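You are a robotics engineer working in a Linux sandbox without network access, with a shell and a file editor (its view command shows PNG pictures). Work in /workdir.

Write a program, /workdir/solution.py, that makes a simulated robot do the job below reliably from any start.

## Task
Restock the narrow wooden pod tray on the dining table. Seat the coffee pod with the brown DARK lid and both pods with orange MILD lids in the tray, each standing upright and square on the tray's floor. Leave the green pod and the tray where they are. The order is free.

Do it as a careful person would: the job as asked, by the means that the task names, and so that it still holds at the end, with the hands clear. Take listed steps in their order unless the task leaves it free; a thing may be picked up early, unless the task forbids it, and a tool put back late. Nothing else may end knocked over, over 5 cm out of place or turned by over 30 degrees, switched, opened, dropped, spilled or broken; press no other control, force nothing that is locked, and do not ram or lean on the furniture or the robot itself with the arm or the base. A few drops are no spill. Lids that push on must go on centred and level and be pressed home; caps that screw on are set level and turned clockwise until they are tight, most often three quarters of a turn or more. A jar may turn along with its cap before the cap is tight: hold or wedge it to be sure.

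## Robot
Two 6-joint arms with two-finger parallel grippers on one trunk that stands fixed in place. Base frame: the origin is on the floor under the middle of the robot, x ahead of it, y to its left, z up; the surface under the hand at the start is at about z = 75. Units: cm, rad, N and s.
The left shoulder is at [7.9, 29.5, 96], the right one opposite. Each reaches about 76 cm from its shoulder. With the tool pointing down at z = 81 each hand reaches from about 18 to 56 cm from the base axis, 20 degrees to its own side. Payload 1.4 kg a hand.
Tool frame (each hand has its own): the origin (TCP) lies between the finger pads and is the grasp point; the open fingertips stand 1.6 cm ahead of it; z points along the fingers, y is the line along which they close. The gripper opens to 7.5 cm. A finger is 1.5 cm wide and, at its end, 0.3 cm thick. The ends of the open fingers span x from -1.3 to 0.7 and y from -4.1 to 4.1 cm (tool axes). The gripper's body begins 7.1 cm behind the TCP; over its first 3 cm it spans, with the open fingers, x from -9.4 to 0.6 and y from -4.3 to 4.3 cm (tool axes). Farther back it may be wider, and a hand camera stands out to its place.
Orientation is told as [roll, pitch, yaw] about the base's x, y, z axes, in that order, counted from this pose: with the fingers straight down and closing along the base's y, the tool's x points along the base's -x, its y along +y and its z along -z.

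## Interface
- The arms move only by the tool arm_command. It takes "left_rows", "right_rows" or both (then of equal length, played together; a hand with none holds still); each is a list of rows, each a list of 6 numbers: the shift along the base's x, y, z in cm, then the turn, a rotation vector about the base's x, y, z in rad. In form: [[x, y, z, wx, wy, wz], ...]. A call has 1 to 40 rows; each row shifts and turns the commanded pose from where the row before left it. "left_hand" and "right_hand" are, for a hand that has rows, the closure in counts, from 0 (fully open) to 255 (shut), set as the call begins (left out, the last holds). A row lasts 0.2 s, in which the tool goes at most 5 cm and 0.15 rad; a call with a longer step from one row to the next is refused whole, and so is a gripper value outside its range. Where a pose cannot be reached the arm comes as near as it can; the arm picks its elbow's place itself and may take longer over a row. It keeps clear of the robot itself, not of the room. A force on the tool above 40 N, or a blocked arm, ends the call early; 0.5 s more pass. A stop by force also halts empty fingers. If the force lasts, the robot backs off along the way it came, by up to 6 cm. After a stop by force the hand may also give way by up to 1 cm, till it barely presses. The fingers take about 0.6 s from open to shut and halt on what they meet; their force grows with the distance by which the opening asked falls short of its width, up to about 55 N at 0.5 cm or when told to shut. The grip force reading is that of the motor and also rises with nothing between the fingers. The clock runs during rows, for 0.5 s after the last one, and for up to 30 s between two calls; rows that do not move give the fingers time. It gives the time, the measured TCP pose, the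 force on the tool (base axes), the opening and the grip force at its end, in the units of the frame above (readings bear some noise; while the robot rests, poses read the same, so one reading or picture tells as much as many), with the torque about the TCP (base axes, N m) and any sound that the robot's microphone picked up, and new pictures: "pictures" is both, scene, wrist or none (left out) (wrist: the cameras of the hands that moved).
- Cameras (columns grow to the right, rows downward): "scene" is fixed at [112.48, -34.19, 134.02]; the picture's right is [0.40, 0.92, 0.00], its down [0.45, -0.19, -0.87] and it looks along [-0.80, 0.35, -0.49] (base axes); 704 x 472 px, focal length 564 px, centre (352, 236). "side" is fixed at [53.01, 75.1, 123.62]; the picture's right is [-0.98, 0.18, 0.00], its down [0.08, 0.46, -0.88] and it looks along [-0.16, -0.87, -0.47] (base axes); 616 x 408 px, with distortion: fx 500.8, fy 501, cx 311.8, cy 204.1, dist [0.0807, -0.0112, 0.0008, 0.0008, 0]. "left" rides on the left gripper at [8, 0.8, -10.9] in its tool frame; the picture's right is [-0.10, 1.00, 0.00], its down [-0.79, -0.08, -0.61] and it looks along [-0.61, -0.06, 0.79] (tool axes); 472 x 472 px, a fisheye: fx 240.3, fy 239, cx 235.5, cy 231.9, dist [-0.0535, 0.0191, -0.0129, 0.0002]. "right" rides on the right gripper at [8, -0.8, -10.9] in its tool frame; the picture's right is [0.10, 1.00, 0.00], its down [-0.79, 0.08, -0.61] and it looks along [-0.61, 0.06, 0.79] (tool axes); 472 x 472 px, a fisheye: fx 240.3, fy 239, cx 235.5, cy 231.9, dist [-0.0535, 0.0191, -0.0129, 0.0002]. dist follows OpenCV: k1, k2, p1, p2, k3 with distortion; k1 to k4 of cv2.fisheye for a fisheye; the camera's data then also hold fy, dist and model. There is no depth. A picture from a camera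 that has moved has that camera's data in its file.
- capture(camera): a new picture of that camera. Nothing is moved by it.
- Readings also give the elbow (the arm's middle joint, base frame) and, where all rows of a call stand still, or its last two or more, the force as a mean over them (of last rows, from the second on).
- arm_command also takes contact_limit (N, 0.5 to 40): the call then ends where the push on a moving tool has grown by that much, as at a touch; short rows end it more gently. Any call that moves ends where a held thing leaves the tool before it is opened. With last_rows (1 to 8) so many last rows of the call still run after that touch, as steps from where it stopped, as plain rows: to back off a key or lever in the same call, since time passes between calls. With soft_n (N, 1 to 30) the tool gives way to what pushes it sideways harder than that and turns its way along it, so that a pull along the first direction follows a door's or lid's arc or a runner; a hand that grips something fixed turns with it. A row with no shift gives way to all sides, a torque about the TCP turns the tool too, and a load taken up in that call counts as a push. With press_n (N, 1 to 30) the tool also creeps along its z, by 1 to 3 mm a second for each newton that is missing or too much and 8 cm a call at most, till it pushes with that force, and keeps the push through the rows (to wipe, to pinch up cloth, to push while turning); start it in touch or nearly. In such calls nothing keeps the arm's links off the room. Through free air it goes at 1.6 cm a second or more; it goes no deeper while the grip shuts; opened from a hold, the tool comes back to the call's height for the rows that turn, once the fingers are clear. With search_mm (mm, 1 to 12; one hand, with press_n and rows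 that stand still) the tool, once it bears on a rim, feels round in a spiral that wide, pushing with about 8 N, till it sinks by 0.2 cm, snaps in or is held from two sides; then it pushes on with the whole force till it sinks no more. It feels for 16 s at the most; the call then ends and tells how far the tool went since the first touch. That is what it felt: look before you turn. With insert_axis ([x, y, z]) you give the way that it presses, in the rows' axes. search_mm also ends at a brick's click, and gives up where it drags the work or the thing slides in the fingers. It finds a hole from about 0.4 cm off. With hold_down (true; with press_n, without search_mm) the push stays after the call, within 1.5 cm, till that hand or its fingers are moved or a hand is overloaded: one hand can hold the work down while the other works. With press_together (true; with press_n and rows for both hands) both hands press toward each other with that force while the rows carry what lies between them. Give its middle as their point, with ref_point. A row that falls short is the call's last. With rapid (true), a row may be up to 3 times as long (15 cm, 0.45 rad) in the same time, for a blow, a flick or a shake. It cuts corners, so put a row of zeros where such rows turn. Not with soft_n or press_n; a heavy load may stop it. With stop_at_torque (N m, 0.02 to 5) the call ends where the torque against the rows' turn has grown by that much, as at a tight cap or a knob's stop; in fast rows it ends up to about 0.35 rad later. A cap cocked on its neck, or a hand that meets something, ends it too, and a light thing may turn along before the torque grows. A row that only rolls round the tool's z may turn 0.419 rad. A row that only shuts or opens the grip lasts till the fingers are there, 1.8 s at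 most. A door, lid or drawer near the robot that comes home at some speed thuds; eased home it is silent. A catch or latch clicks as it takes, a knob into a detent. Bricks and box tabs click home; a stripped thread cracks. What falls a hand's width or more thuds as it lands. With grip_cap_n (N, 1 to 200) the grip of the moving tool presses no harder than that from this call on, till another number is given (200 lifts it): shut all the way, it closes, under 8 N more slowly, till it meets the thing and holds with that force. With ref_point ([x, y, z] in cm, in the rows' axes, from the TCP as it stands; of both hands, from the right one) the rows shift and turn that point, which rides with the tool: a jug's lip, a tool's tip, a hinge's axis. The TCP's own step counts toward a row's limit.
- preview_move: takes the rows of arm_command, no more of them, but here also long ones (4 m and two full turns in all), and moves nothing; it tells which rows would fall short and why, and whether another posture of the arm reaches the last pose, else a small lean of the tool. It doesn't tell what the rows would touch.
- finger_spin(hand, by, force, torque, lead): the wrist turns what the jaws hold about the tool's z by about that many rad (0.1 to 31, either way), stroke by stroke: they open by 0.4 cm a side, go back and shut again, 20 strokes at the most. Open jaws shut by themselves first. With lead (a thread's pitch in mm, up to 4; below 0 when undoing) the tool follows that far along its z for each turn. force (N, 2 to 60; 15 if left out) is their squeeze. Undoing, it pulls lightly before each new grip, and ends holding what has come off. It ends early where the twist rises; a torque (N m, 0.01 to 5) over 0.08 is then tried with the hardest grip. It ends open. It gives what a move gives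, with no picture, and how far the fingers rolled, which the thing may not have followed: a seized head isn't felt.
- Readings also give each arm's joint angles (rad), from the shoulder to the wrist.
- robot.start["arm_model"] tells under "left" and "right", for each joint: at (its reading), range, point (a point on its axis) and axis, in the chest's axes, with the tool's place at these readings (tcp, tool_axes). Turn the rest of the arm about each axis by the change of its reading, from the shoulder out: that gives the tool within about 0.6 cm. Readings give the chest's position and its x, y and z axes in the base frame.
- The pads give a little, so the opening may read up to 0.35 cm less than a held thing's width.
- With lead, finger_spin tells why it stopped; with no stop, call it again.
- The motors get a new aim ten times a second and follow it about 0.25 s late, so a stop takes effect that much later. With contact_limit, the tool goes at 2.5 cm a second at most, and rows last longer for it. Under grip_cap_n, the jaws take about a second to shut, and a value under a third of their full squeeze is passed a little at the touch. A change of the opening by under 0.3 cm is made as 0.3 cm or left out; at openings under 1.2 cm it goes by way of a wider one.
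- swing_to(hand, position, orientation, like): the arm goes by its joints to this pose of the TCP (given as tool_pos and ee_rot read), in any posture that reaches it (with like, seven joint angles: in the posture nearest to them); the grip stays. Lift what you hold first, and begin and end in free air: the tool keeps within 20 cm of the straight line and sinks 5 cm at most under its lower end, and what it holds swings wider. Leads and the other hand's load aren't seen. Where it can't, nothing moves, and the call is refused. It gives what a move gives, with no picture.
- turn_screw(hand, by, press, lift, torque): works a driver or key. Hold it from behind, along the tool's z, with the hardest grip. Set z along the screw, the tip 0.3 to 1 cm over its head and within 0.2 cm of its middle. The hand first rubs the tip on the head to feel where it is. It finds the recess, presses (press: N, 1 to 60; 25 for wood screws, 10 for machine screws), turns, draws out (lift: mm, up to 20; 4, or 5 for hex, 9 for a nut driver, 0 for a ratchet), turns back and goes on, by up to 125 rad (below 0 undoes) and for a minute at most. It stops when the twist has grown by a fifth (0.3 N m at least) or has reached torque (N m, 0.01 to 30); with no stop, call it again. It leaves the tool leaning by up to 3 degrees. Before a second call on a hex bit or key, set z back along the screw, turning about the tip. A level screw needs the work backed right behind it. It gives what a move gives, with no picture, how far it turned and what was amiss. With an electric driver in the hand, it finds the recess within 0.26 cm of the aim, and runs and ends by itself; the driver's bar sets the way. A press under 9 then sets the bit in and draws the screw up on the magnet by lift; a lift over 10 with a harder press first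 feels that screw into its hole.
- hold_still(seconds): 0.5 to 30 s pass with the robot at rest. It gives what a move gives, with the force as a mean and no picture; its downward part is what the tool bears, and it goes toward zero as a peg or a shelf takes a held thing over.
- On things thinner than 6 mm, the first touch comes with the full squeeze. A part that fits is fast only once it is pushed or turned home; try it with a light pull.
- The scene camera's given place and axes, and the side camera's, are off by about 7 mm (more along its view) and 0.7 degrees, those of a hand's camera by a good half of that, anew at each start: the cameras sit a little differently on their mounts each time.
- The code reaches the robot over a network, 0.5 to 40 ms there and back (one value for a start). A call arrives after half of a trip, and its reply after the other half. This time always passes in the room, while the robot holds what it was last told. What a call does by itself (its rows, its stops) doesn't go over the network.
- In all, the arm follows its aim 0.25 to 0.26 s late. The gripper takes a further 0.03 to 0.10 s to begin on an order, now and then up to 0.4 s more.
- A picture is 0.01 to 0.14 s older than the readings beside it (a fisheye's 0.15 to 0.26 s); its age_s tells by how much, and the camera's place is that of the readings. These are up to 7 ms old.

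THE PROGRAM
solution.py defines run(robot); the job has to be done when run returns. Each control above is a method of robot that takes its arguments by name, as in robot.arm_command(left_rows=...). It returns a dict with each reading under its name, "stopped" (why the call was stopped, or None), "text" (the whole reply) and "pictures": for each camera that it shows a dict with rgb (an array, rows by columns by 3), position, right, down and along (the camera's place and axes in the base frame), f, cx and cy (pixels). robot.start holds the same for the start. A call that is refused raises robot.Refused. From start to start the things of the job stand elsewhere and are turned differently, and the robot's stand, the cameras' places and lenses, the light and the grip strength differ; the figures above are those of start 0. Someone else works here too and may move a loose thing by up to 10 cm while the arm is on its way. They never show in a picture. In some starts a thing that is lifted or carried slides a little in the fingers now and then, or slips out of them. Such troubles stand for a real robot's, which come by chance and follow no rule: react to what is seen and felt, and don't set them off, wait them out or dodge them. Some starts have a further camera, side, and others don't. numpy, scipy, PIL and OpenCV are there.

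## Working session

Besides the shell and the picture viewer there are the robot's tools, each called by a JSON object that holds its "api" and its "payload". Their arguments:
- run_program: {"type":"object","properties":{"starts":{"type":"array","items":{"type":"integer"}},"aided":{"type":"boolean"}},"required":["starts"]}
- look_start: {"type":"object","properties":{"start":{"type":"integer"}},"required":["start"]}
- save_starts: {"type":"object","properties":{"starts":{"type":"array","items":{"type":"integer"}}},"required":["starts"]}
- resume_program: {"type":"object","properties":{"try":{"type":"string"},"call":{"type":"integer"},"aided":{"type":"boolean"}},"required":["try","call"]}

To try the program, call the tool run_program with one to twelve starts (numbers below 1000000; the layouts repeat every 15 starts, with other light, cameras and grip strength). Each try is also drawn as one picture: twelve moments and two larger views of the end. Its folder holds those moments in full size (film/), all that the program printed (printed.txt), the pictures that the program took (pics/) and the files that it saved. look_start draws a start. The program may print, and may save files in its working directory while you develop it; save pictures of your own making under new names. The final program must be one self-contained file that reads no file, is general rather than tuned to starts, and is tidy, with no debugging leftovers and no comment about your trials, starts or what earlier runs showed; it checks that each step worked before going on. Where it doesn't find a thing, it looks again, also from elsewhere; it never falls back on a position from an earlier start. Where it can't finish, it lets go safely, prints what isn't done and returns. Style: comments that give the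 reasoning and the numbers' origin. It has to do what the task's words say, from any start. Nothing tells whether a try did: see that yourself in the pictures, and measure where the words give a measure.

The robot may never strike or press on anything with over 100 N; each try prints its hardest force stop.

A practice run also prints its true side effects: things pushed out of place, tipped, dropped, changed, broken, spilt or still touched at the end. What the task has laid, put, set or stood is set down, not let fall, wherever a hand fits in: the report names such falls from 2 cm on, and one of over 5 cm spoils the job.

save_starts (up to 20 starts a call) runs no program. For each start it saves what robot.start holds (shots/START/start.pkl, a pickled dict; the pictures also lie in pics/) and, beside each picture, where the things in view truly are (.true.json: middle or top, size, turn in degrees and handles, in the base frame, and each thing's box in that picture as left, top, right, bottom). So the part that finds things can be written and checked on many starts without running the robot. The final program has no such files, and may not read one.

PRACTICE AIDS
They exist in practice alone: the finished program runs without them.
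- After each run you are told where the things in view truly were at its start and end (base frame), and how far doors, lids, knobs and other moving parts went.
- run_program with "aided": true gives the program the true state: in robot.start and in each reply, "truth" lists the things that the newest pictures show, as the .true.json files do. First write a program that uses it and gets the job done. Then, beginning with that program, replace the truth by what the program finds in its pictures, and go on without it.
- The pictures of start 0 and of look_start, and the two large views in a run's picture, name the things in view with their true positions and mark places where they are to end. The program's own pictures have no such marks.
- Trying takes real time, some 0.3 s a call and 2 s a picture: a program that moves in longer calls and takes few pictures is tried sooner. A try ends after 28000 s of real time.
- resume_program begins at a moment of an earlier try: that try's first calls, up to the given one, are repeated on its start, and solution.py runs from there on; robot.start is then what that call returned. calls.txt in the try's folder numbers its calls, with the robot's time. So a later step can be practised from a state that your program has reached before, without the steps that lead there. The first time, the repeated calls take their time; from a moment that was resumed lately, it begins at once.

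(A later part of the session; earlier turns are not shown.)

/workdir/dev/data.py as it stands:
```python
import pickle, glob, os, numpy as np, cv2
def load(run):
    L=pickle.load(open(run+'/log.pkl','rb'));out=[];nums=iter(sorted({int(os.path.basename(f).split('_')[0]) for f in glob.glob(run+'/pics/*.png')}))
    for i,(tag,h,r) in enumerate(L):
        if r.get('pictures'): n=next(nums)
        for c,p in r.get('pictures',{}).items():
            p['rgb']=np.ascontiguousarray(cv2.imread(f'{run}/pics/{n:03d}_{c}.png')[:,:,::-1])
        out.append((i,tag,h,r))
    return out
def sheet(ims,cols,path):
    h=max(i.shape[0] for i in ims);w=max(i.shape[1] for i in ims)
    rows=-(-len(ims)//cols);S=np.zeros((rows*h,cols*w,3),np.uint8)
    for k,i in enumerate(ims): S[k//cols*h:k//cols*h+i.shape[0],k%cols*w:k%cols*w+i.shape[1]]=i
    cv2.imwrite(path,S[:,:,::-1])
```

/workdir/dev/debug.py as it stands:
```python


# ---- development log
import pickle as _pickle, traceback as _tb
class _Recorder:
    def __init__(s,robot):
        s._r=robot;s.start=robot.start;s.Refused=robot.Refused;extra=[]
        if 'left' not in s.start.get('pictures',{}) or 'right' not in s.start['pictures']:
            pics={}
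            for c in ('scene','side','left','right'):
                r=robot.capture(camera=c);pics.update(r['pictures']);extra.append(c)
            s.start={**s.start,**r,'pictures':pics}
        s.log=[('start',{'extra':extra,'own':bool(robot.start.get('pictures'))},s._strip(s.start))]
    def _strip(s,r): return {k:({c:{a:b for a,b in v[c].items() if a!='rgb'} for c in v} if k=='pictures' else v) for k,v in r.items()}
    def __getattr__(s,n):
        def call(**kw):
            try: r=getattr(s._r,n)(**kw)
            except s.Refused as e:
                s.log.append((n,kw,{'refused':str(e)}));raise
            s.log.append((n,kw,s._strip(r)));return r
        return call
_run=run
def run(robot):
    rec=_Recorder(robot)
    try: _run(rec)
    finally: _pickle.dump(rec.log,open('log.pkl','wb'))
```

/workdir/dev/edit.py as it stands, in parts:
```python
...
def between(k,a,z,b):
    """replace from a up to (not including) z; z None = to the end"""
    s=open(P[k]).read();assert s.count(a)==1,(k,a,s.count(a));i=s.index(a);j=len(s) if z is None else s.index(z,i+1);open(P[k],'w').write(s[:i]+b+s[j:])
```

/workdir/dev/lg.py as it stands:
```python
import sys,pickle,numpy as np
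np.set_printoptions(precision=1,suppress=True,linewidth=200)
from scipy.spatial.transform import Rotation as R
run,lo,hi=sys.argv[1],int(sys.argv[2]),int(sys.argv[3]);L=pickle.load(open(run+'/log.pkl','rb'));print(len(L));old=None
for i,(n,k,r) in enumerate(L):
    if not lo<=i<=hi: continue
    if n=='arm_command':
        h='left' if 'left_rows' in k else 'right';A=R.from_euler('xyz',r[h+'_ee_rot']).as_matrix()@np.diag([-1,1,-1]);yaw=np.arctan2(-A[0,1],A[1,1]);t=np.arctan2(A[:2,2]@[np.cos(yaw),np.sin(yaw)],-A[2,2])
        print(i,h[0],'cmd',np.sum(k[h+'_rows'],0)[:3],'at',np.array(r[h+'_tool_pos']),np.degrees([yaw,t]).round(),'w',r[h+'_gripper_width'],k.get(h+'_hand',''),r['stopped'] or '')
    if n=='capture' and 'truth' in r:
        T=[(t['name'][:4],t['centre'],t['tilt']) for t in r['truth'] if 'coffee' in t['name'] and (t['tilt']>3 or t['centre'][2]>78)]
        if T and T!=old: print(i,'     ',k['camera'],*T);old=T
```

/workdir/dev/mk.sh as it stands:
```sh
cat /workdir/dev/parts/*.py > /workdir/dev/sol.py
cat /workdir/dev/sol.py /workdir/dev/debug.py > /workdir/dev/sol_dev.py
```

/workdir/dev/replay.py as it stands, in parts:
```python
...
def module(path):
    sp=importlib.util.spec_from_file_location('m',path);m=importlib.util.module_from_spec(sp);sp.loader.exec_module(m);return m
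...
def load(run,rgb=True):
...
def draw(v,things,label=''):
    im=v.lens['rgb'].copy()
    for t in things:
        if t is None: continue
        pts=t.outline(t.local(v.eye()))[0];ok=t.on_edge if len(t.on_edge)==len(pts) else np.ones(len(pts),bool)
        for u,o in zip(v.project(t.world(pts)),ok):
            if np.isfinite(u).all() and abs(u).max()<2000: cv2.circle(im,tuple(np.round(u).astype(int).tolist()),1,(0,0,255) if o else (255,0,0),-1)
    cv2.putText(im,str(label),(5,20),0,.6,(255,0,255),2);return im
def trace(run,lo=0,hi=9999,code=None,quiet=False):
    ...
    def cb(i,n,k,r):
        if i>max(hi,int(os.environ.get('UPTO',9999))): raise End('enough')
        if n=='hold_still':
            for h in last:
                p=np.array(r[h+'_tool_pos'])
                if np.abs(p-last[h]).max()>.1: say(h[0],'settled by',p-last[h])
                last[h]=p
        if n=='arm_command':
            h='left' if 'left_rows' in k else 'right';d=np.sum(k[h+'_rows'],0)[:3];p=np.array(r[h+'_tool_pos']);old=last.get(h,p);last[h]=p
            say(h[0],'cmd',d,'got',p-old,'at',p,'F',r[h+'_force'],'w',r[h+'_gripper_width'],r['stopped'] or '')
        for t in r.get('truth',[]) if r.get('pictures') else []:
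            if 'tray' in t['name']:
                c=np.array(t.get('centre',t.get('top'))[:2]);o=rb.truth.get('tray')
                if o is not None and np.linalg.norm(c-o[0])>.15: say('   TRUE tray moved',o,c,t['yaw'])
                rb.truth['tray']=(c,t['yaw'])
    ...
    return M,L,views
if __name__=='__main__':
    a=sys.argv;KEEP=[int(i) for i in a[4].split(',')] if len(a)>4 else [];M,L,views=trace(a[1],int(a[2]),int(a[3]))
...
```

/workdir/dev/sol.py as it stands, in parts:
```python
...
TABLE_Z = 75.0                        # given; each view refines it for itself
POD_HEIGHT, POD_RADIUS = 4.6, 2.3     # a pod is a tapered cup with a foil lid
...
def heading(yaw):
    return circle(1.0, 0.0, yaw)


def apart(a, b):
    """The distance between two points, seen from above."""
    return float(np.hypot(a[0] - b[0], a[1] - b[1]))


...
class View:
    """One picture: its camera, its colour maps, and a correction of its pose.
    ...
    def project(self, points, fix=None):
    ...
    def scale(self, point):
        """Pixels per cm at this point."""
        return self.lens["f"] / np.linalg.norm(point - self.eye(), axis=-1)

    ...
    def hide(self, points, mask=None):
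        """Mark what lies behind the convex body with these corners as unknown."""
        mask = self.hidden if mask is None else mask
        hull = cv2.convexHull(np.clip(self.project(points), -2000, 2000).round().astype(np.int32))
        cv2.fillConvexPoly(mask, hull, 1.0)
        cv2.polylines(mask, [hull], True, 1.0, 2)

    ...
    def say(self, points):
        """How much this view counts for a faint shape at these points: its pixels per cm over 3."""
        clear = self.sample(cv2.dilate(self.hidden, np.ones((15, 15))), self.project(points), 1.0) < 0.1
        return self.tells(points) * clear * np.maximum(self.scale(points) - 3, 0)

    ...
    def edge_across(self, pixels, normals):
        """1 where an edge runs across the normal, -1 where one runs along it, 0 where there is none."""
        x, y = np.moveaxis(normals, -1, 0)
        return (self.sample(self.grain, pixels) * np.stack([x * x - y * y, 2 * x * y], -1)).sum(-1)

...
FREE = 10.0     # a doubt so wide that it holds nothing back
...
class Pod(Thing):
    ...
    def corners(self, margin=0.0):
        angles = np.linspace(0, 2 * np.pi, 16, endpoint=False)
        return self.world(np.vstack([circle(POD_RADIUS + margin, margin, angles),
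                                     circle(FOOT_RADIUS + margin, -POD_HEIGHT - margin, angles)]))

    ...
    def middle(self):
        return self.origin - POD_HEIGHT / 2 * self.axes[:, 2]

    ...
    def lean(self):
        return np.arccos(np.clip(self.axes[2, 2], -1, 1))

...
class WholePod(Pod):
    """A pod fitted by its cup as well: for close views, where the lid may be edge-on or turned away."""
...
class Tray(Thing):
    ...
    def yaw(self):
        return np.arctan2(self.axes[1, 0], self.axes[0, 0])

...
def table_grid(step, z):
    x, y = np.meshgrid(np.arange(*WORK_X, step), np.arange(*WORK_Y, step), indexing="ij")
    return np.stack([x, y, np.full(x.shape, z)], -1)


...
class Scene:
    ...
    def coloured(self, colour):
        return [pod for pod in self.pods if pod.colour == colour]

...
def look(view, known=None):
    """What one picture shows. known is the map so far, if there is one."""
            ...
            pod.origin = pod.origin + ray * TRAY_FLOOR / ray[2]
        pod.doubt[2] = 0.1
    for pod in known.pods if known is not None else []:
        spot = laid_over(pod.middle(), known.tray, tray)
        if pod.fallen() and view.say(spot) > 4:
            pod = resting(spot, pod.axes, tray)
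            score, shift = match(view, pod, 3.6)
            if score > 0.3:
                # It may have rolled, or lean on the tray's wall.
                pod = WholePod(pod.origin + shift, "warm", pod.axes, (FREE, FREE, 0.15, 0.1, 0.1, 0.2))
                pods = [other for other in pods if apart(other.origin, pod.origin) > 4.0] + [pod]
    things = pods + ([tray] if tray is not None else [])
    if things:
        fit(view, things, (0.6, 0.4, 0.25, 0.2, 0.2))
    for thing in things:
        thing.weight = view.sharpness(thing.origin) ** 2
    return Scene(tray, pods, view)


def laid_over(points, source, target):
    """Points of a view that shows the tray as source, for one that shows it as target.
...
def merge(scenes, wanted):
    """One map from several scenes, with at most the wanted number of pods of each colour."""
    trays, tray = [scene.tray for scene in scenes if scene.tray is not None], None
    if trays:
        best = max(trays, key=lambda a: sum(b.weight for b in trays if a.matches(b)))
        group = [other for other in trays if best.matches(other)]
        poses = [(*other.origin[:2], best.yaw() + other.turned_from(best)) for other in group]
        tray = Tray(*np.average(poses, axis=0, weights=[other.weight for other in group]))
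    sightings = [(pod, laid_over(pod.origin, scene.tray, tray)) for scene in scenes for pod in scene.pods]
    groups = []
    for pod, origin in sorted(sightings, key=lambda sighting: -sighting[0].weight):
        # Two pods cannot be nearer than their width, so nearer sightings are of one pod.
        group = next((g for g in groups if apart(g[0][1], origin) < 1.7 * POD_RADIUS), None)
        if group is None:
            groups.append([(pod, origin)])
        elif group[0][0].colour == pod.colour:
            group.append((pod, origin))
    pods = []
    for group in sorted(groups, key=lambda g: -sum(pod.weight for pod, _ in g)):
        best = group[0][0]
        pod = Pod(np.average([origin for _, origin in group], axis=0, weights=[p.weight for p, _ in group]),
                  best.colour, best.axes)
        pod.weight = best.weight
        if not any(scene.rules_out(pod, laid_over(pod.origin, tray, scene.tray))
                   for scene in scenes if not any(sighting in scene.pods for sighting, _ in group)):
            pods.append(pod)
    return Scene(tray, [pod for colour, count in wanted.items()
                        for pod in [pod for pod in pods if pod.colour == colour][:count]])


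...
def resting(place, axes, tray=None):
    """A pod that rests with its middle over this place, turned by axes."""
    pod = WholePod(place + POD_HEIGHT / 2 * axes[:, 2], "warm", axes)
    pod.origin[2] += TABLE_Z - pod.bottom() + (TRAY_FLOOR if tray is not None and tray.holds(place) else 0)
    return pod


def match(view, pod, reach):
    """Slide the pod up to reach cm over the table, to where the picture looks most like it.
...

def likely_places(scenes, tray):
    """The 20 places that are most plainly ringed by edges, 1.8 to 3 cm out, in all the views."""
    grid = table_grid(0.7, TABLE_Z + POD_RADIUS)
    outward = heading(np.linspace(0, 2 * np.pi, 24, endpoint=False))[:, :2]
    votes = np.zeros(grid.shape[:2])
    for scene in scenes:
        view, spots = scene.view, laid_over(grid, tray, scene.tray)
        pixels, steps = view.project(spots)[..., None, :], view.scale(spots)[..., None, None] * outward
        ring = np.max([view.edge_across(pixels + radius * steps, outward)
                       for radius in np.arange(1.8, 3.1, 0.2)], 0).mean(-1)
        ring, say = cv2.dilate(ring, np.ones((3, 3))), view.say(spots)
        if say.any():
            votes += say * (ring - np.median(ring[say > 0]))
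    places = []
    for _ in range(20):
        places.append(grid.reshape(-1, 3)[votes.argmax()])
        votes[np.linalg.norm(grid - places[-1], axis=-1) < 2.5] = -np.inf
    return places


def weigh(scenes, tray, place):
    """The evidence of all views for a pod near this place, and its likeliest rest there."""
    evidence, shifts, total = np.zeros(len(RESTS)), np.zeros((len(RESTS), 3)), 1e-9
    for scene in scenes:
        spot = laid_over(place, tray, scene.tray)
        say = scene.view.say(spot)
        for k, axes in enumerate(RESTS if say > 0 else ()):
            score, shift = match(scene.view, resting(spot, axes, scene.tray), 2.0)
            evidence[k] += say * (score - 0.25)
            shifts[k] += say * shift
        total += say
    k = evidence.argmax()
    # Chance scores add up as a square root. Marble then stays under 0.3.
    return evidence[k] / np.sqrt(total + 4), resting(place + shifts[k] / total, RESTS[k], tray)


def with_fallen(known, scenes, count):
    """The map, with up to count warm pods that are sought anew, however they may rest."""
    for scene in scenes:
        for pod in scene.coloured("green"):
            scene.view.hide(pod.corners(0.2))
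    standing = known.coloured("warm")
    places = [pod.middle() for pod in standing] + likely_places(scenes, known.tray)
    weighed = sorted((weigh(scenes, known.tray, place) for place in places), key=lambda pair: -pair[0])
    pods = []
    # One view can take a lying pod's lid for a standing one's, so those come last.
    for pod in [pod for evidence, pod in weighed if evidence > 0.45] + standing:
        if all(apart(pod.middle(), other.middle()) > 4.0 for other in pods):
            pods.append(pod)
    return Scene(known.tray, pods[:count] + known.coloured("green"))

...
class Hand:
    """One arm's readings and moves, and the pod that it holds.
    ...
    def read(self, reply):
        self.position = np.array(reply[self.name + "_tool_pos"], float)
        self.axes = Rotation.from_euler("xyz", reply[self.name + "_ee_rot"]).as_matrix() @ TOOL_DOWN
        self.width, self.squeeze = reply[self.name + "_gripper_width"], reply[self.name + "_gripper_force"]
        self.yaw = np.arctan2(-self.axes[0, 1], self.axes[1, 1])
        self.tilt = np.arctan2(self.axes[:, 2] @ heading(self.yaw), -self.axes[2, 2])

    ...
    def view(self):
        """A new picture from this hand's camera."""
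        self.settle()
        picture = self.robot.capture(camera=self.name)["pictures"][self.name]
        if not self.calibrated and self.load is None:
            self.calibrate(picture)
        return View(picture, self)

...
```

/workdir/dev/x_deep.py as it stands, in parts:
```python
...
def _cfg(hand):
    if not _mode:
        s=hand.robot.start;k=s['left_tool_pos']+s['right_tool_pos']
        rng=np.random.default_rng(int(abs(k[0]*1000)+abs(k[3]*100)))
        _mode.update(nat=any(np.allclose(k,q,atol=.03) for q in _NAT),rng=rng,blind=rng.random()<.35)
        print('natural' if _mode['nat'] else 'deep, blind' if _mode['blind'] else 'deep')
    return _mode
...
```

```bash
cd /workdir; python3 dev/lg.py runs/021_start147 0 480 | cut -c1-130 | grep -v -E "at \[ ?(3[234]|4[12789])\.[0-9 ]+ +-?[0-9. ]+ +9[789]" | awk '$1>170' | head -90
```

```text
473
171       right ('mild', [44.2, -2.6, 86.7], 1) ('mild', [42.5, 13.5, 77.3], 180)
173 r cmd [-0.6 -0.6 -5. ] at [43.8 -2.4 84.7] [37. 27.] w 4.42  
175       right ('mild', [43.9, -3.1, 82.9], 3) ('mild', [42.5, 13.5, 77.3], 180)
176 r cmd [-0.4 -0.1 -2.9] at [43.4 -2.6 81.6] [37. 24.] w 4.42  
178       right ('mild', [43.5, -3.4, 79.8], 1) ('mild', [42.5, 13.5, 77.3], 180)
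179 r cmd [ 0.2  0.3 -1.3] at [43.7 -2.4 80.5] [37. 25.] w 4.42  
181       right ('mild', [43.8, -3.2, 78.6], 1) ('mild', [42.5, 13.5, 77.3], 180)
182 r cmd [ 0.   0.  -0.5] at [43.6 -2.4 79.9] [37. 25.] w 4.42  
184       right ('mild', [42.5, 13.5, 77.3], 180)
185 r cmd [ 0.   0.  -0.5] at [43.7 -2.3 79.6] [38. 25.] w 4.42  
188 r cmd [ 0.   0.  -0.5] at [43.8 -2.2 79.6] [37. 26.] w 4.42  
191 r cmd [0.  0.  0.5] at [43.8 -2.2 79.6] [37. 26.] w 4.42  
192 r cmd [0. 0. 0.] at [43.8 -2.3 79.6] [37. 26.] w 6.22 44 
193 r cmd [0.  0.  9.5] at [43.2 -2.7 87.5] [38. 24.] w 6.22  
194 r cmd [0. 0. 0.] at [43.2 -2.7 87.6] [38. 24.] w 7.5 0 
214 l cmd [ 9.7 13.9  0.5] at [43.6 35.6 98.5] [-51.   5.] w 7.5  
226 r cmd [ 10.  -13.7   0.6] at [ 43.9 -35.6  98.6] [51.  6.] w 7.5  
230 l cmd [  9.  -24.  -10.4] at [42.2 14.2 87.8] [-22.  45.] w 7.5  
234 l cmd [ 0.7  0.1 -5.7] at [43.1 14.3 82.1] [-15.  45.] w 7.5  
237 l cmd [-0.3 -0.2 -3. ] at [42.8 14.1 79. ] [-15.  45.] w 7.5  
240 l cmd [-0.  -0.2 -1.7] at [42.6 13.7 77.4] [-15.  45.] w 7.5  
243 l cmd [ 0.3  0.1 -1.5] at [42.8 13.9 75.7] [-15.  45.] w 7.5  
246 l cmd [0. 0. 0.] at [42.9 13.9 75.7] [-15.  45.] w 4.33 255 
247 l cmd [0. 0. 0.] at [42.9 13.9 75.7] [-15.  45.] w 5.24 78 
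248 l cmd [0. 0. 0.] at [42.9 13.9 75.6] [-15.  45.] w 4.31 255 
249 l cmd [ 0.   0.  11.6] at [42.7 14.  86.4] [-15.  44.] w 4.31  
251       left ('mild', [42.3, 13.5, 87.9], 179)
252 l cmd [ 1.3 11.7 -0.1] at [44.  25.5 86.4] [ 89. -39.] w 4.12  
254       left ('mild', [43.7, 25.9, 86.6], 88)
255       left ('mild', [43.7, 26.0, 86.6], 87)
256 l cmd [ 0.   0.1 -4.4] at [44.3 25.8 82.8] [ 90. -39.] w 4.12  
258       left ('mild', [44.1, 26.1, 83.1], 87)
259 l cmd [-0.3 -0.1 -2.7] at [44.  25.6 80. ] [ 90. -40.] w 4.12  
261       left ('mild', [43.8, 26.1, 80.3], 86)
262 l cmd [-0.  -0.  -1.5] at [44.1 25.7 78.7] [ 90. -40.] w 4.12  
264       left ('mild', [43.8, 26.1, 79.0], 86)
265 l cmd [ 0.   0.  -0.5] at [44.  25.6 78.1] [ 90. -40.] w 4.12  
267       left ('mild', [43.7, 26.0, 78.3], 86)
268 l cmd [ 0.   0.  -0.5] at [44.  25.6 77.6] [ 90. -40.] w 4.12  
270       left ('mild', [43.8, 26.1, 77.9], 86)
271 l cmd [ 0.   0.  -0.5] at [43.9 25.5 77.2] [ 90. -40.] w 4.12  
273       left ('mild', [43.7, 26.0, 77.5], 86)
274 l cmd [ 0.   0.  -0.5] at [43.9 25.6 77. ] [ 90. -40.] w 4.12  
276       left ('mild', [43.7, 26.0, 77.3], 86)
277 l cmd [ 0.   0.  -0.5] at [43.9 25.6 77. ] [ 90. -40.] w 4.12  
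280 l cmd [0.  0.  0.5] at [43.9 25.6 77. ] [ 90. -40.] w 4.12  
281 l cmd [0. 0. 0.] at [44.1 25.6 77.1] [ 90. -40.] w 6.22 44 
282 l cmd [ 0.   0.  10.2] at [43.5 25.5 86.1] [ 90. -41.] w 6.22  
283 l cmd [0. 0. 0.] at [43.6 25.4 86.2] [ 90. -41.] w 7.5 0 
284       scene ('mild', [43.6, 25.9, 77.0], 82)
304 l cmd [ 9.7 13.8  0.5] at [43.7 35.6 98.3] [-51.   6.] w 7.5  
316 r cmd [  9.9 -13.8   0.3] at [ 43.7 -35.7  98.4] [51.  6.] w 7.5  
320 l cmd [ 10.5 -14.   -9.9] at [43.5 24.2 88.2] [-89. -39.] w 7.5  
324 l cmd [ 0.2  0.3 -5.1] at [43.9 24.1 83.2] [-90. -40.] w 7.5  
327 l cmd [ 0.1  0.  -2.7] at [44.  24.2 80.4] [-90. -40.] w 7.5  
330 l cmd [ 0.1  0.  -1.5] at [43.9 24.3 78.8] [-90. -41.] w 7.5  
333 l cmd [ 0.3 -0.2 -1. ] at [44.2 24.2 78. ] [-90. -40.] w 7.5  
336 l cmd [0. 0. 0.] at [44.4 24.1 77.8] [-90. -40.] w 4.49 255 
337 l cmd [ 0.   0.  10.6] at [44.  24.4 88. ] [-90. -41.] w 1.65  stopped in row 7 (left hand): the held thing left the tool; the
338 l cmd [0. 0. 0.] at [44.1 24.4 88. ] [-90. -41.] w 6.22 44 
339 l cmd [0. 0. 0.] at [44.1 24.4 88. ] [-90. -41.] w 7.5 0 
340       scene ('mild', [37.1, 17.3, 77.3], 180)
359 l cmd [10.1 13.7  0.4] at [43.9 35.5 98.4] [-51.   6.] w 7.5  
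371 r cmd [  9.8 -13.9   0.6] at [ 43.9 -35.6  98.4] [51.  6.] w 7.5  
375 l cmd [  3.5 -20.6 -10.5] at [36.7 17.5 87.8] [-23.  45.] w 7.5  
378 l cmd [ 0.7 -0.2 -0.1] at [37.3 17.3 87.5] [ 52. -39.] w 7.5  
381 l cmd [ 0.  -0.2  0.3] at [37.2 17.3 87.2] [-96. -41.] w 7.5  
403 l cmd [ 9.7 14.   0.3] at [43.8 35.8 98.4] [-51.   6.] w 7.5  
415 r cmd [ 10.1 -13.8   0.5] at [ 44.1 -35.7  98.3] [51.  6.] w 7.5  
419 l cmd [  3.9 -20.4 -10.5] at [37.1 17.7 87.7] [-22.  45.] w 7.5  
422 l cmd [ 0.4 -0.3 -0. ] at [37.4 17.4 87.5] [ 52. -39.] w 7.5  
425 l cmd [-0.4 -0.6 -0.2] at [37.  16.7 87.4] [46. 44.] w 7.5  
447 l cmd [ 9.9 13.8  0.6] at [43.8 35.4 98.4] [-51.   6.] w 7.5  
459 r cmd [  9.7 -13.7   0.3] at [ 43.8 -35.8  98.4] [51.  6.] w 7.5  
463 l cmd [  3.3 -20.3 -10.6] at [36.6 17.9 87.7] [-22.  45.] w 7.5  
466 l cmd [ 0.8 -0.6 -0. ] at [37.4 17.3 87.6] [ 52. -39.] w 7.5  
469 l cmd [-0.1 -0.2  0.3] at [37.2 17.2 87.2] [-117.  -41.] w 7.5  
470 l cmd [-0. -0.  0.] at [37.2 17.2 87.3] [-119.  -41.] w 7.5  
```

```bash
cd /workdir; cat dev/x_drop.py dev/x_drop2.py | cut -c1-200; cat > dev/tfind.py <<'E'
# evidence for fallen pods in one full search of a logged run: python3 tfind.py run lo hi
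import sys;sys.path.insert(0,'/workdir/dev')
from replay import *
M=module('/workdir/dev/sol.py');run,lo,hi=sys.argv[1],int(sys.argv[2]),int(sys.argv[3]);L=load(run)
class Rb: start=L[0][2]
H={n:M.Hand(Rb,n) for n in M.SIDE};scenes=[];T={}
for i in range(lo,hi+1):
    n,k,r=L[i]
    if n!='capture': continue
    c=k['camera']
    for t in r['truth']:
        if 'coffee' in t['name']: T[tuple(t['centre'])]=t['tilt']
    if c in H: H[c].read(next(L[j][2] for j in range(i,-1,-1) if c+'_tool_pos' in L[j][2]))
    s=M.look(M.View(r['pictures'][c],H.get(c)));s.call=i;scenes.append(s)
W=M.merge(scenes,M.WANTED);scenes.sort(key=lambda s:-s.view.hidden.sum());scenes=list({tuple(s.view.origin):s for s in scenes}.values())
print(T,[p.origin for p in W.pods]);P=M.likely_places(scenes,W.tray)
for c,tilt in T.items():
    c=np.array(c);d=[M.apart(c,p) for p in P];e,p=M.weigh(scenes,W.tray,c*[1,1,0]+[0,0,77.3])
    print(c,tilt,'rank',np.argmin(d),'off %.1f'%min(d),'evidence %.2f'%e,p.middle(),round(np.degrees(p.lean())))
    if tilt>10:
        for s in scenes:
            spot=M.laid_over(c,W.tray,s.tray);say=s.view.say(spot)
            if say>0: print('    ',s.call,L[s.call][1]['camera'],'tray' if s.tray else '-','say %.1f'%say,*[np.round(x,2) for x in M.match(s.view,M.resting(spot,p.axes,s.tray),2.0)])
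R=sorted((M.weigh(scenes,W.tray,p) for p in P),key=lambda x:-x[0])[:6];print([(round(float(e),2),p.middle().round(1).tolist(),round(np.degrees(p.lean()))) for e,p in R])
if len(sys.argv)>4: sheet([draw(s.view,[],s.call) for s in scenes if s.call in map(int,sys.argv[4].split(','))],3,'dev/m0.png')
E
OMP_NUM_THREADS=1 timeout 500 python3 dev/tfind.py runs/021_start110 250 285
```

```text
def run(robot):
    job=Job(robot)
    for h in job.hands.values(): h.park()
    for height,lean in HEIGHTS:
        job.back_off();job.survey()
        pods=[p for p in job.scene.loose() if p.lean()<.1]
        if not pods: break
        pod=min(pods,key=lambda p:abs(p.origin[0]-50))
        move=Planner(job.scene).next_move(pod)
        if move is None or not move.seats: break
        try: job.pick(move)
        except Setback as e: print(e);continue
        hand=job.hands[move.name]
        def truth(): return [t for t in robot.capture(camera='scene')['truth']+robot.capture(camera='side')['truth'] if 'coffee' in t['name']]
        t0=min(truth(),key=lambda t:apart(t['centre'],hand.position))
        hand.shift((height+1.0)*UP,2.0);hand.go(hand.position,hand.yaw,hand.tilt+lean,1.0);hand.settle()
        T=truth();t1=min(T,key=lambda t:apart(t['centre'],hand.position))
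        r=robot.arm_command(**{hand.name+'_rows':[[0.]*6]*5,hand.name+'_hand':0});hand.read(r);hand.load=None
        robot.hold_still(seconds=3)
        new=[t for t in truth() if all(t['centre']!=o['centre'] for o in T)]
        print('from',round(t1['foot_top_z'][0]-75,1),'tilt',t1['tilt'],[l for l in r['text'].split('\n') if 'heard' in l],[(np.round(np.subtract(t['centre'],t0['centre']),1).tolist(),t['tilt']) for t 

def run(robot):
    rng=np.random.default_rng(int(abs(robot.start['left_tool_pos'][0])*1000))
    job=Job(robot)
    for h in job.hands.values(): h.park()
    job.survey();todo=list(job.scene.loose());start=job.scene
    for pod in todo:
        try:
            job.scene=Scene(start.tray,list(start.pods))
            move=Planner(job.scene).next_move(pod)
            job.pick(move);hand=job.hands[move.name]
            hand.shift(rng.uniform(4.5,6.5)*UP,2.0);hand.go(hand.position,hand.yaw+rng.uniform(-.8,.8),hand.tilt+rng.uniform(-.3,.3),1.0);hand.settle()
            hand.load=None;hand.set_opening(7.5)
        except Setback as e: print(e)
        job.back_off()
    for h in job.hands.values(): h.park()
    T={}
    for c in ('scene','side'):
        if c in robot.start['pictures']:
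            for t in robot.capture(camera=c)['truth']:
                if 'coffee' in t['name'] and t['tilt']>20: T[tuple(t['centre'])]=t['tilt']
    print(T)
    for c in T:
        for off in (0,5,10):
            a=rng.uniform(0,6.28);site=Pod([c[0]+off*np.cos(a),c[1]+off*np.sin(a),79.6],'warm')
            costs={n:Planner(job.scene).reach_costs(n,site) for n in SIDE};n=min(costs,key=lambda n:costs[n].min());k=costs[n].argmin()
            if not np.isfinite(costs[n][k]): continue
            for m,h in job.hands.items():
                if m!=n: h.park()
            h=job.hands[n];h.go(site.origin+HOVER*UP,POSE_YAW[k],POSE_TILT[k],4.);h.view()
    for h in job.hands.values(): h.park()
{(44.7, -20.6, 77.8): 0, (63.3, 20.2, 77.3): 180, (54.5, -8.7, 77.8): 0, (65.2, -23.0, 77.3): 0} [array([ 45.06, -20.46,  80.1 ]), array([54.89, -8.41, 80.1 ]), array([ 65.81, -22.63,  79.6 ])]
[ 44.7 -20.6  77.8] 0 rank 0 off 0.3 evidence 2.68 [ 44.98 -20.4   77.8 ] 0
[63.3 20.2 77.3] 180 rank 17 off 26.3 evidence 0.94 [63.44 20.57 77.3 ] 180
     281 right tray say 0.7 0.33 [1. 2. 0.]
     272 left - say 2.2 0.5 [-0.8  0.6  0. ]
     269 left tray say 2.0 0.54 [0.6 1.  0. ]
     264 left tray say 2.7 0.67 [ 0.2 -0.   0. ]
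     258 scene tray say 5.1 0.46 [0.2 0.2 0. ]
     251 side tray say 1.9 0.6 [ 0.2 -0.2  0. ]
[54.5 -8.7 77.8] 0 rank 4 off 0.4 evidence 2.10 [54.86 -8.43 77.8 ] 0
[ 65.2 -23.   77.3] 0 rank 10 off 0.9 evidence 0.42 [ 65.81 -22.61  77.3 ] 0
[(2.64, [45.1, -20.5, 77.8], 0), (2.13, [45.0, -20.6, 77.8], 0), (2.05, [54.8, -8.4, 77.8], 0), (1.95, [45.0, -20.5, 77.8], 0), (1.8, [45.0, -20.5, 77.8], 0), (1.76, [54.8, -8.5, 77.8], 0)]
```

```bash
cd /workdir; cat > dev/tcand.py <<'E'
# rank of true fallen pods among the candidate places, for the logged full searches
import sys;sys.path.insert(0,'/workdir/dev')
from replay import *
from multiprocessing import Pool
M=module('/workdir/dev/sol.py')
def searches(L):
    out=[];cur=[]
    for i,(n,k,r) in enumerate(L):
        if n=='capture' and k['camera']=='scene' and (not cur or i-cur[0]>45 or sum(L[j][1]['camera'] in M.SIDE for j in cur)>=8): 
            cur=[]
        if n=='capture' and (cur or k['camera']=='scene'): cur.append(i)
        if n=='arm_command':
            h='left' if 'left_rows' in k else 'right'
            if r[h+'_tool_pos'][2]<95: cur=[]
            if h=='right' and len(cur)>=12 and abs(r['right_tool_pos'][0]-33)<1.5 and abs(r['right_tool_pos'][1]+38)<1.5: out.append(cur);cur=[]
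    return out
def one(run):
    L=load(run);res=[];seen=set()
    class Rb: start=L[0][2]
    H={n:M.Hand(Rb,n) for n in M.SIDE}
    for calls in searches(L):
        T={tuple(t['centre']):t['tilt'] for i in calls for t in L[i][2].get('truth',[]) if 'coffee' in t['name'] and t['tilt']>20 and t['centre'][2]>70}
        if not T or set(T)<=seen: continue
        seen|=set(T);scenes=[]
        for i in calls:
            c=L[i][1]['camera']
            if c in H: H[c].read(next(L[j][2] for j in range(i,-1,-1) if c+'_tool_pos' in L[j][2]))
            scenes.append(M.look(M.View(L[i][2]['pictures'][c],H.get(c))))
        W=M.merge(scenes,M.WANTED);scenes.sort(key=lambda s:-s.view.hidden.sum());scenes=list({tuple(s.view.origin):s for s in scenes}.values())
        grid=M.table_grid(0.7,77.3);outward=M.heading(np.linspace(0,2*np.pi,24,endpoint=False))[:,:2];V=[]
        for scene in scenes:
            view,spots=scene.view,M.laid_over(grid,W.tray,scene.tray)
            for pod in scene.coloured('green'): view.hide(pod.corners(.2))
            pixels,steps=view.project(spots)[...,None,:],view.scale(spots)[...,None,None]*outward
            ring=np.max([view.edge_across(pixels+radius*steps,outward) for radius in np.arange(1.8,3.1,0.2)],0).mean(-1)
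            ring,say=cv2.dilate(ring,np.ones((3,3))),view.say(spots)
            if say.any(): V.append((say.astype('f4'),(ring-np.median(ring[say>0])).astype('f4')))
        res.append(dict(run=run,call=calls[0],T=T,V=V,tray=(*W.tray.origin[:2],W.tray.yaw()),pods=[p.middle() for p in W.pods]))
    return res
if __name__=='__main__':
    runs=sorted(glob.glob('runs/019_*')+glob.glob('runs/021_*')+glob.glob('runs/01[345]_*'))
    with Pool(2,maxtasksperchild=1) as p: R=sum(p.map(one,runs,1),[])
    pickle.dump(R,open('dev/cand.pkl','wb'));print(len(R))
E
OMP_NUM_THREADS=1 timeout 570 python3 dev/tcand.py
```

```text
Traceback (most recent call last):
  File "/workdir/dev/tcand.py", line 42, in <module>
    with Pool(2,maxtasksperchild=1) as p: R=sum(p.map(one,runs,1),[])
                                            ~~~^^^^^^^^^^^^^^^^^^^^^^
TypeError: can only concatenate list (not "NoneType") to list
```

```bash
cd /workdir; python3 - <<'E'
s=open('dev/tcand.py').read()
s=s.replace("R=sum(p.map(one,runs,1),[])","R=p.map(one,runs,1);print([r for r,x in zip(runs,R) if x is None]);R=sum([x for x in R if x],[])")
open('dev/tcand.py','w').write(s)
E
OMP_NUM_THREADS=1 timeout 570 python3 dev/tcand.py; cat > dev/tcand2.py <<'E'
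import sys,pickle;sys.path.insert(0,'/workdir/dev')
from replay import *
M=module('/workdir/dev/sol.py');R=pickle.load(open('dev/cand.pkl','rb'));grid=M.table_grid(.7,77.3)
def ranks(r,norm,near,gap):
    votes=sum(s*v for s,v in r['V']);tot=sum(s for s,v in r['V'])
    votes=votes/(tot+4)**norm
    for p in r['pods']: votes[np.linalg.norm((grid-p)[...,:2],axis=-1)<near]=-np.inf
    P=[]
    for _ in range(80):
        P.append(grid.reshape(-1,3)[votes.argmax()]);votes[np.linalg.norm(grid-P[-1],axis=-1)<gap]=-np.inf
    return [next((k for k,p in enumerate(P) if M.apart(p,c)<2.2),99) if min([M.apart(c,p) for p in r['pods']]+[9])>2.2 else -1 for c in r['T']]
for r in R: print(r['run'][5:],r['call'],r['T'],*[ranks(r,*a) for a in((0,0,2.5),(.5,0,2.5),(.5,3.5,2.5),(.75,3.5,2.5),(1,3.5,2.5))])
E
python3 dev/tcand2.py
```

```text
['runs/013_start30', 'runs/013_start31', 'runs/013_start33', 'runs/013_start39']
34
014_start30 3 {(30.0, 28.2, 77.0): 82} [5] [5] [0] [0] [0]
015_start30 161 {(38.9, 5.8, 77.5): 82} [0] [0] [0] [0] [0]
015_start31 37 {(43.8, 1.1, 77.5): 82} [0] [0] [0] [0] [0]
015_start31 94 {(43.9, 0.5, 77.5): 82} [0] [0] [0] [0] [0]
015_start31 157 {(44.3, 0.4, 77.5): 82} [0] [0] [0] [0] [0]
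015_start31 220 {(44.3, 0.5, 77.5): 82} [0] [0] [0] [0] [0]
015_start31 284 {(44.1, 0.6, 77.5): 82} [0] [0] [0] [0] [0]
019_start107 100 {(61.7, 18.7, 77.0): 82} [2] [2] [0] [0] [0]
019_start110 32 {(57.4, 18.8, 77.3): 180} [3] [3] [1] [0] [0]
019_start110 387 {(57.6, 19.0, 77.3): 180} [1] [2] [0] [0] [0]
019_start110 531 {(49.2, 25.4, 77.0): 82} [1] [2] [0] [0] [0]
019_start111 32 {(42.4, 29.2, 77.3): 180} [1] [2] [0] [0] [0]
019_start111 118 {(34.5, 29.0, 77.0): 82} [0] [0] [0] [0] [0]
019_start113 84 {(56.7, -24.2, 77.3): 180} [2] [2] [0] [0] [0]
019_start115 114 {(33.4, -26.6, 77.0): 82} [3] [3] [0] [0] [0]
019_start116 153 {(23.9, -28.3, 77.3): 180} [1] [1] [0] [0] [0]
019_start116 306 {(23.2, -28.1, 77.3): 180} [1] [1] [0] [0] [0]
019_start116 455 {(22.9, -28.0, 77.3): 180} [1] [1] [0] [0] [0]
019_start116 530 {(24.8, -18.5, 88.8): 104, (24.8, -18.5, 88.9): 104, (42.2, -14.1, 98.4): 134, (34.7, -22.0, 97.7): 146, (48.0, -35.5, 98.4): 134} [99, 99, 99, 99, 99] [99, 99, 99, 99, 99] [99, 99, 99, 99, 99] [99, 99, 99, 99, 99] [99, 99, 99, 99, 99]
019_start118 157 {(33.1, 18.7, 77.0): 82} [3] [3] [0] [0] [0]
021_start107 97 {(58.1, -3.4, 77.5): 82} [2] [2] [0] [0] [0]
021_start110 44 {(63.3, 20.2, 77.3): 180} [3] [7] [3] [4] [7]
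021_start113 93 {(60.7, 5.8, 77.3): 180} [4] [3] [1] [1] [1]
021_start113 233 {(43.7, 25.7, 77.0): 82} [0] [0] [0] [0] [0]
021_start116 140 {(22.8, -28.3, 77.3): 180} [1] [1] [0] [0] [0]
021_start116 231 {(33.0, -38.5, 77.0): 82} [0] [1] [0] [0] [0]
021_start138 81 {(46.3, -14.1, 77.0): 82} [9] [6] [3] [1] [0]
021_start138 291 {(56.3, -19.9, 77.0): 82} [2] [2] [0] [0] [0]
021_start142 125 {(58.8, 15.5, 77.5): 82} [8] [4] [1] [1] [0]
021_start145 84 {(56.3, -23.9, 77.0): 82} [12] [5] [0] [0] [0]
021_start145 259 {(50.5, -28.1, 77.0): 82} [1] [1] [0] [0] [0]
021_start147 33 {(42.5, 13.5, 77.3): 180} [1] [1] [0] [0] [0]
021_start147 284 {(43.6, 25.9, 77.0): 82} [0] [0] [0] [0] [0]
021_start147 340 {(37.1, 17.3, 77.3): 180} [0] [1] [0] [0] [0]
```

```bash
cd /workdir; python3 - <<'E'
import sys;sys.path.insert(0,'dev');from edit import *
between('F','def likely_places(scenes, tray):','def weigh(','''def likely_places(scenes, tray, taken):
    """The 20 places, other than those taken, that are most plainly ringed by edges, 1.8 to 3 cm out."""
    grid = table_grid(0.7, TABLE_Z + POD_RADIUS)
    outward = heading(np.linspace(0, 2 * np.pi, 24, endpoint=False))[:, :2]
    votes, total = np.zeros((2, *grid.shape[:2]))
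    for scene in scenes:
        view, spots = scene.view, laid_over(grid, tray, scene.tray)
        pixels, steps = view.project(spots)[..., None, :], view.scale(spots)[..., None, None] * outward
        ring = np.max([view.edge_across(pixels + radius * steps, outward)
                       for radius in np.arange(1.8, 3.1, 0.2)], 0).mean(-1)
        ring, say = cv2.dilate(ring, np.ones((3, 3))), view.say(spots)
        if say.any():
            votes += say * (ring - np.median(ring[say > 0]))
            total += say
    votes /= np.sqrt(total + 4)     # as in weigh(), so that far places get their chance
    for place in taken:
        votes[np.linalg.norm(grid - place, axis=-1) < 3.5] = -np.inf
    places = []
    for _ in range(20):
        places.append(grid.reshape(-1, 3)[votes.argmax()])
        votes[np.linalg.norm(grid - places[-1], axis=-1) < 2.5] = -np.inf
    return places


''')
between('F','    places = [pod.middle() for pod in standing] + likely_places','    pods = []\n','''    weighed = [weigh(scenes, known.tray, pod.middle()) for pod in standing]
    taken = [pod.middle() for evidence, pod in weighed if evidence > 1.2]       # beyond doubt
    weighed += [weigh(scenes, known.tray, place) for place in likely_places(scenes, known.tray, taken)]
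    weighed.sort(key=lambda pair: -pair[0])
''')
sub('S','''                # It may have rolled, or lean on the tray's wall.
                pod = WholePod(pod.origin + shift, "warm", pod.axes, (FREE, FREE, 0.15, 0.1, 0.1, 0.2))
''','''                # On its side it may have rolled, or lean on the tray's wall; on its lid it is square.
                turns = (0.1, 0.1, 0.2) if pod.lean() < 2.3 else (0, 0, 0)
                pod = WholePod(pod.origin + shift, "warm", pod.axes, (FREE, FREE, 0.15, *turns))
''')
s=open('dev/tfind.py').read()
s=s.replace("P=M.likely_places(scenes,W.tray)","P=M.likely_places(scenes,W.tray,[p.middle() for p in W.coloured('warm')]);print('with_fallen',[(p.middle().round(1).tolist(),round(np.degrees(p.lean()))) for p in M.with_fallen(W,scenes,3).pods])")
open('dev/tfind.py','w').write(s)
E
sh dev/mk.sh; export OMP_NUM_THREADS=1; (timeout 500 python3 dev/tfind.py runs/021_start110 250 285 | grep -v "^   " > /tmp/a.txt &  timeout 500 python3 dev/tfind.py runs/021_start110 198 235 | grep -v "^   "; wait; cat /tmp/a.txt); python3 dev/lg.py runs/021_start110 185 250 | cut -c1-130
```

```text
{(44.7, -20.6, 77.8): 0, (63.3, 20.2, 77.3): 180, (54.5, -8.7, 77.8): 0, (65.2, -23.0, 77.3): 0} [array([ 45.11, -20.42,  80.1 ]), array([54.94, -8.36, 80.1 ]), array([ 65.88, -22.56,  79.6 ])]
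with_fallen [([45.1, -20.5, 77.8], 0), ([54.9, -8.3, 77.8], 0), ([48.5, -17.9, 77.5], 83), ([65.9, -22.6, 77.3], 0)]
[ 44.7 -20.6  77.8] 0 rank 7 off 3.3 evidence 2.96 [ 45.1  -20.46  77.8 ] 0
[63.3 20.2 77.3] 180 rank 16 off 15.1 evidence 0.98 [63.26 20.58 77.3 ] 180
[54.5 -8.7 77.8] 0 rank 5 off 7.2 evidence 1.55 [54.89 -8.29 77.8 ] 0
[ 65.2 -23.   77.3] 0 rank 1 off 0.8 evidence 0.14 [ 64.8  -22.8   76.99] 83
[(0.66, [48.5, -17.9, 77.5], 83), (0.12, [64.8, -22.8, 77.0], 83), (0.0, [67.1, -22.4, 77.3], 0), (-0.13, [45.7, -7.6, 77.0], 83), (-0.18, [63.5, -18.7, 77.0], 83), (-0.25, [42.8, -21.6, 77.8], 180)]
{(44.7, -20.6, 77.8): 0, (63.3, 20.2, 77.3): 180, (54.5, -8.7, 77.8): 0, (65.2, -23.0, 77.3): 0} [array([ 45.06, -20.46,  80.1 ]), array([54.89, -8.41, 80.1 ]), array([ 65.81, -22.63,  79.6 ])]
with_fallen [([45.1, -20.5, 77.8], 0), ([54.8, -8.4, 77.8], 0), ([65.8, -22.6, 77.3], 0)]
[ 44.7 -20.6  77.8] 0 rank 2 off 3.3 evidence 2.68 [ 44.98 -20.4   77.8 ] 0
[63.3 20.2 77.3] 180 rank 0 off 26.5 evidence 0.94 [63.44 20.57 77.3 ] 180
[54.5 -8.7 77.8] 0 rank 0 off 4.2 evidence 2.10 [54.86 -8.43 77.8 ] 0
[ 65.2 -23.   77.3] 0 rank 1 off 0.5 evidence 0.16 [ 64.8  -22.8   76.99] 83
[(0.39, [48.0, -17.4, 77.5], 83), (0.16, [64.9, -22.7, 77.0], 83), (0.15, [58.1, -5.3, 77.0], 83), (-0.08, [63.8, -22.9, 77.0], 83), (-0.09, [63.9, -21.9, 77.0], 83), (-0.15, [49.5, -13.9, 77.5], 83)]
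286
186       right ('dark', [44.5, -20.5, 80.0], 1) ('mild', [63.3, 20.2, 77.3], 180)
187 r cmd [-0.  -0.1 -1.6] at [ 44.5 -20.2  80. ] [15. 25.] w 4.39  
189       right ('dark', [44.5, -20.6, 78.2], 0) ('mild', [63.3, 20.2, 77.3], 180)
190 r cmd [ 0.   0.  -0.5] at [ 44.5 -20.2  79.6] [15. 25.] w 4.39  
192       right ('mild', [63.3, 20.2, 77.3], 180)
193 r cmd [ 0.   0.  -0.5] at [ 44.7 -20.2  79.6] [15. 25.] w 4.39  
196 r cmd [0.  0.  0.5] at [ 44.7 -20.2  79.6] [15. 25.] w 4.39  
197 r cmd [0. 0. 0.] at [ 44.6 -20.3  79.6] [15. 25.] w 6.19 44 
198 r cmd [0.  0.  9.1] at [ 44.2 -20.3  87.5] [15. 23.] w 6.19  
199 r cmd [0. 0. 0.] at [ 44.2 -20.3  87.6] [15. 23.] w 7.49 0 
207 r cmd [-11.2 -17.7  10.4] at [ 33.2 -37.6  98.2] [17. 12.] w 7.49  
212 l cmd [  8.7 -24.    0.3] at [41.5 14.  98.5] [-28.   6.] w 7.45  
217 l cmd [-7.5  8.  -0.5] at [34.5 21.9 97.7] [-0. -6.] w 7.45  
220 l cmd [ 9.7 13.8  0.3] at [43.8 35.6 98.1] [-51.   6.] w 7.45  
223 l cmd [-10.8   2.4  -0.1] at [33.2 38.  98. ] [-18.  11.] w 7.45  
224 r cmd [ 8.7 23.6 -0.2] at [ 41.8 -14.5  98.7] [29.  7.] w 7.49  
229 r cmd [-7.8 -7.5 -0.7] at [ 34.  -21.8  97.5] [ 1. -7.] w 7.49  
232 r cmd [ 10.1 -13.9   0.5] at [ 43.9 -35.7  98.4] [51.  6.] w 7.49  
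235 r cmd [-10.9  -2.3  -0.4] at [ 33.3 -38.   97.8] [18. 11.] w 7.49  
236 r cmd [13.2 18.3 -9. ] at [ 46.3 -19.8  89.1] [44.  1.] w 7.49  
240 r cmd [-0.6  0.5 -4.1] at [ 45.5 -19.4  84.3] [38.  4.] w 7.49  
243 r cmd [ 0.3  0.1 -3.9] at [ 46.1 -19.2  81.6] [38.  6.] w 7.49  
246 r cmd [-0.3 -0.4 -2.5] at [ 46.  -19.4  78.9] [37.  6.] w 7.49  
249 r cmd [0.  0.  9.8] at [ 45.5 -19.5  87.8] [37.  4.] w 7.49  
```

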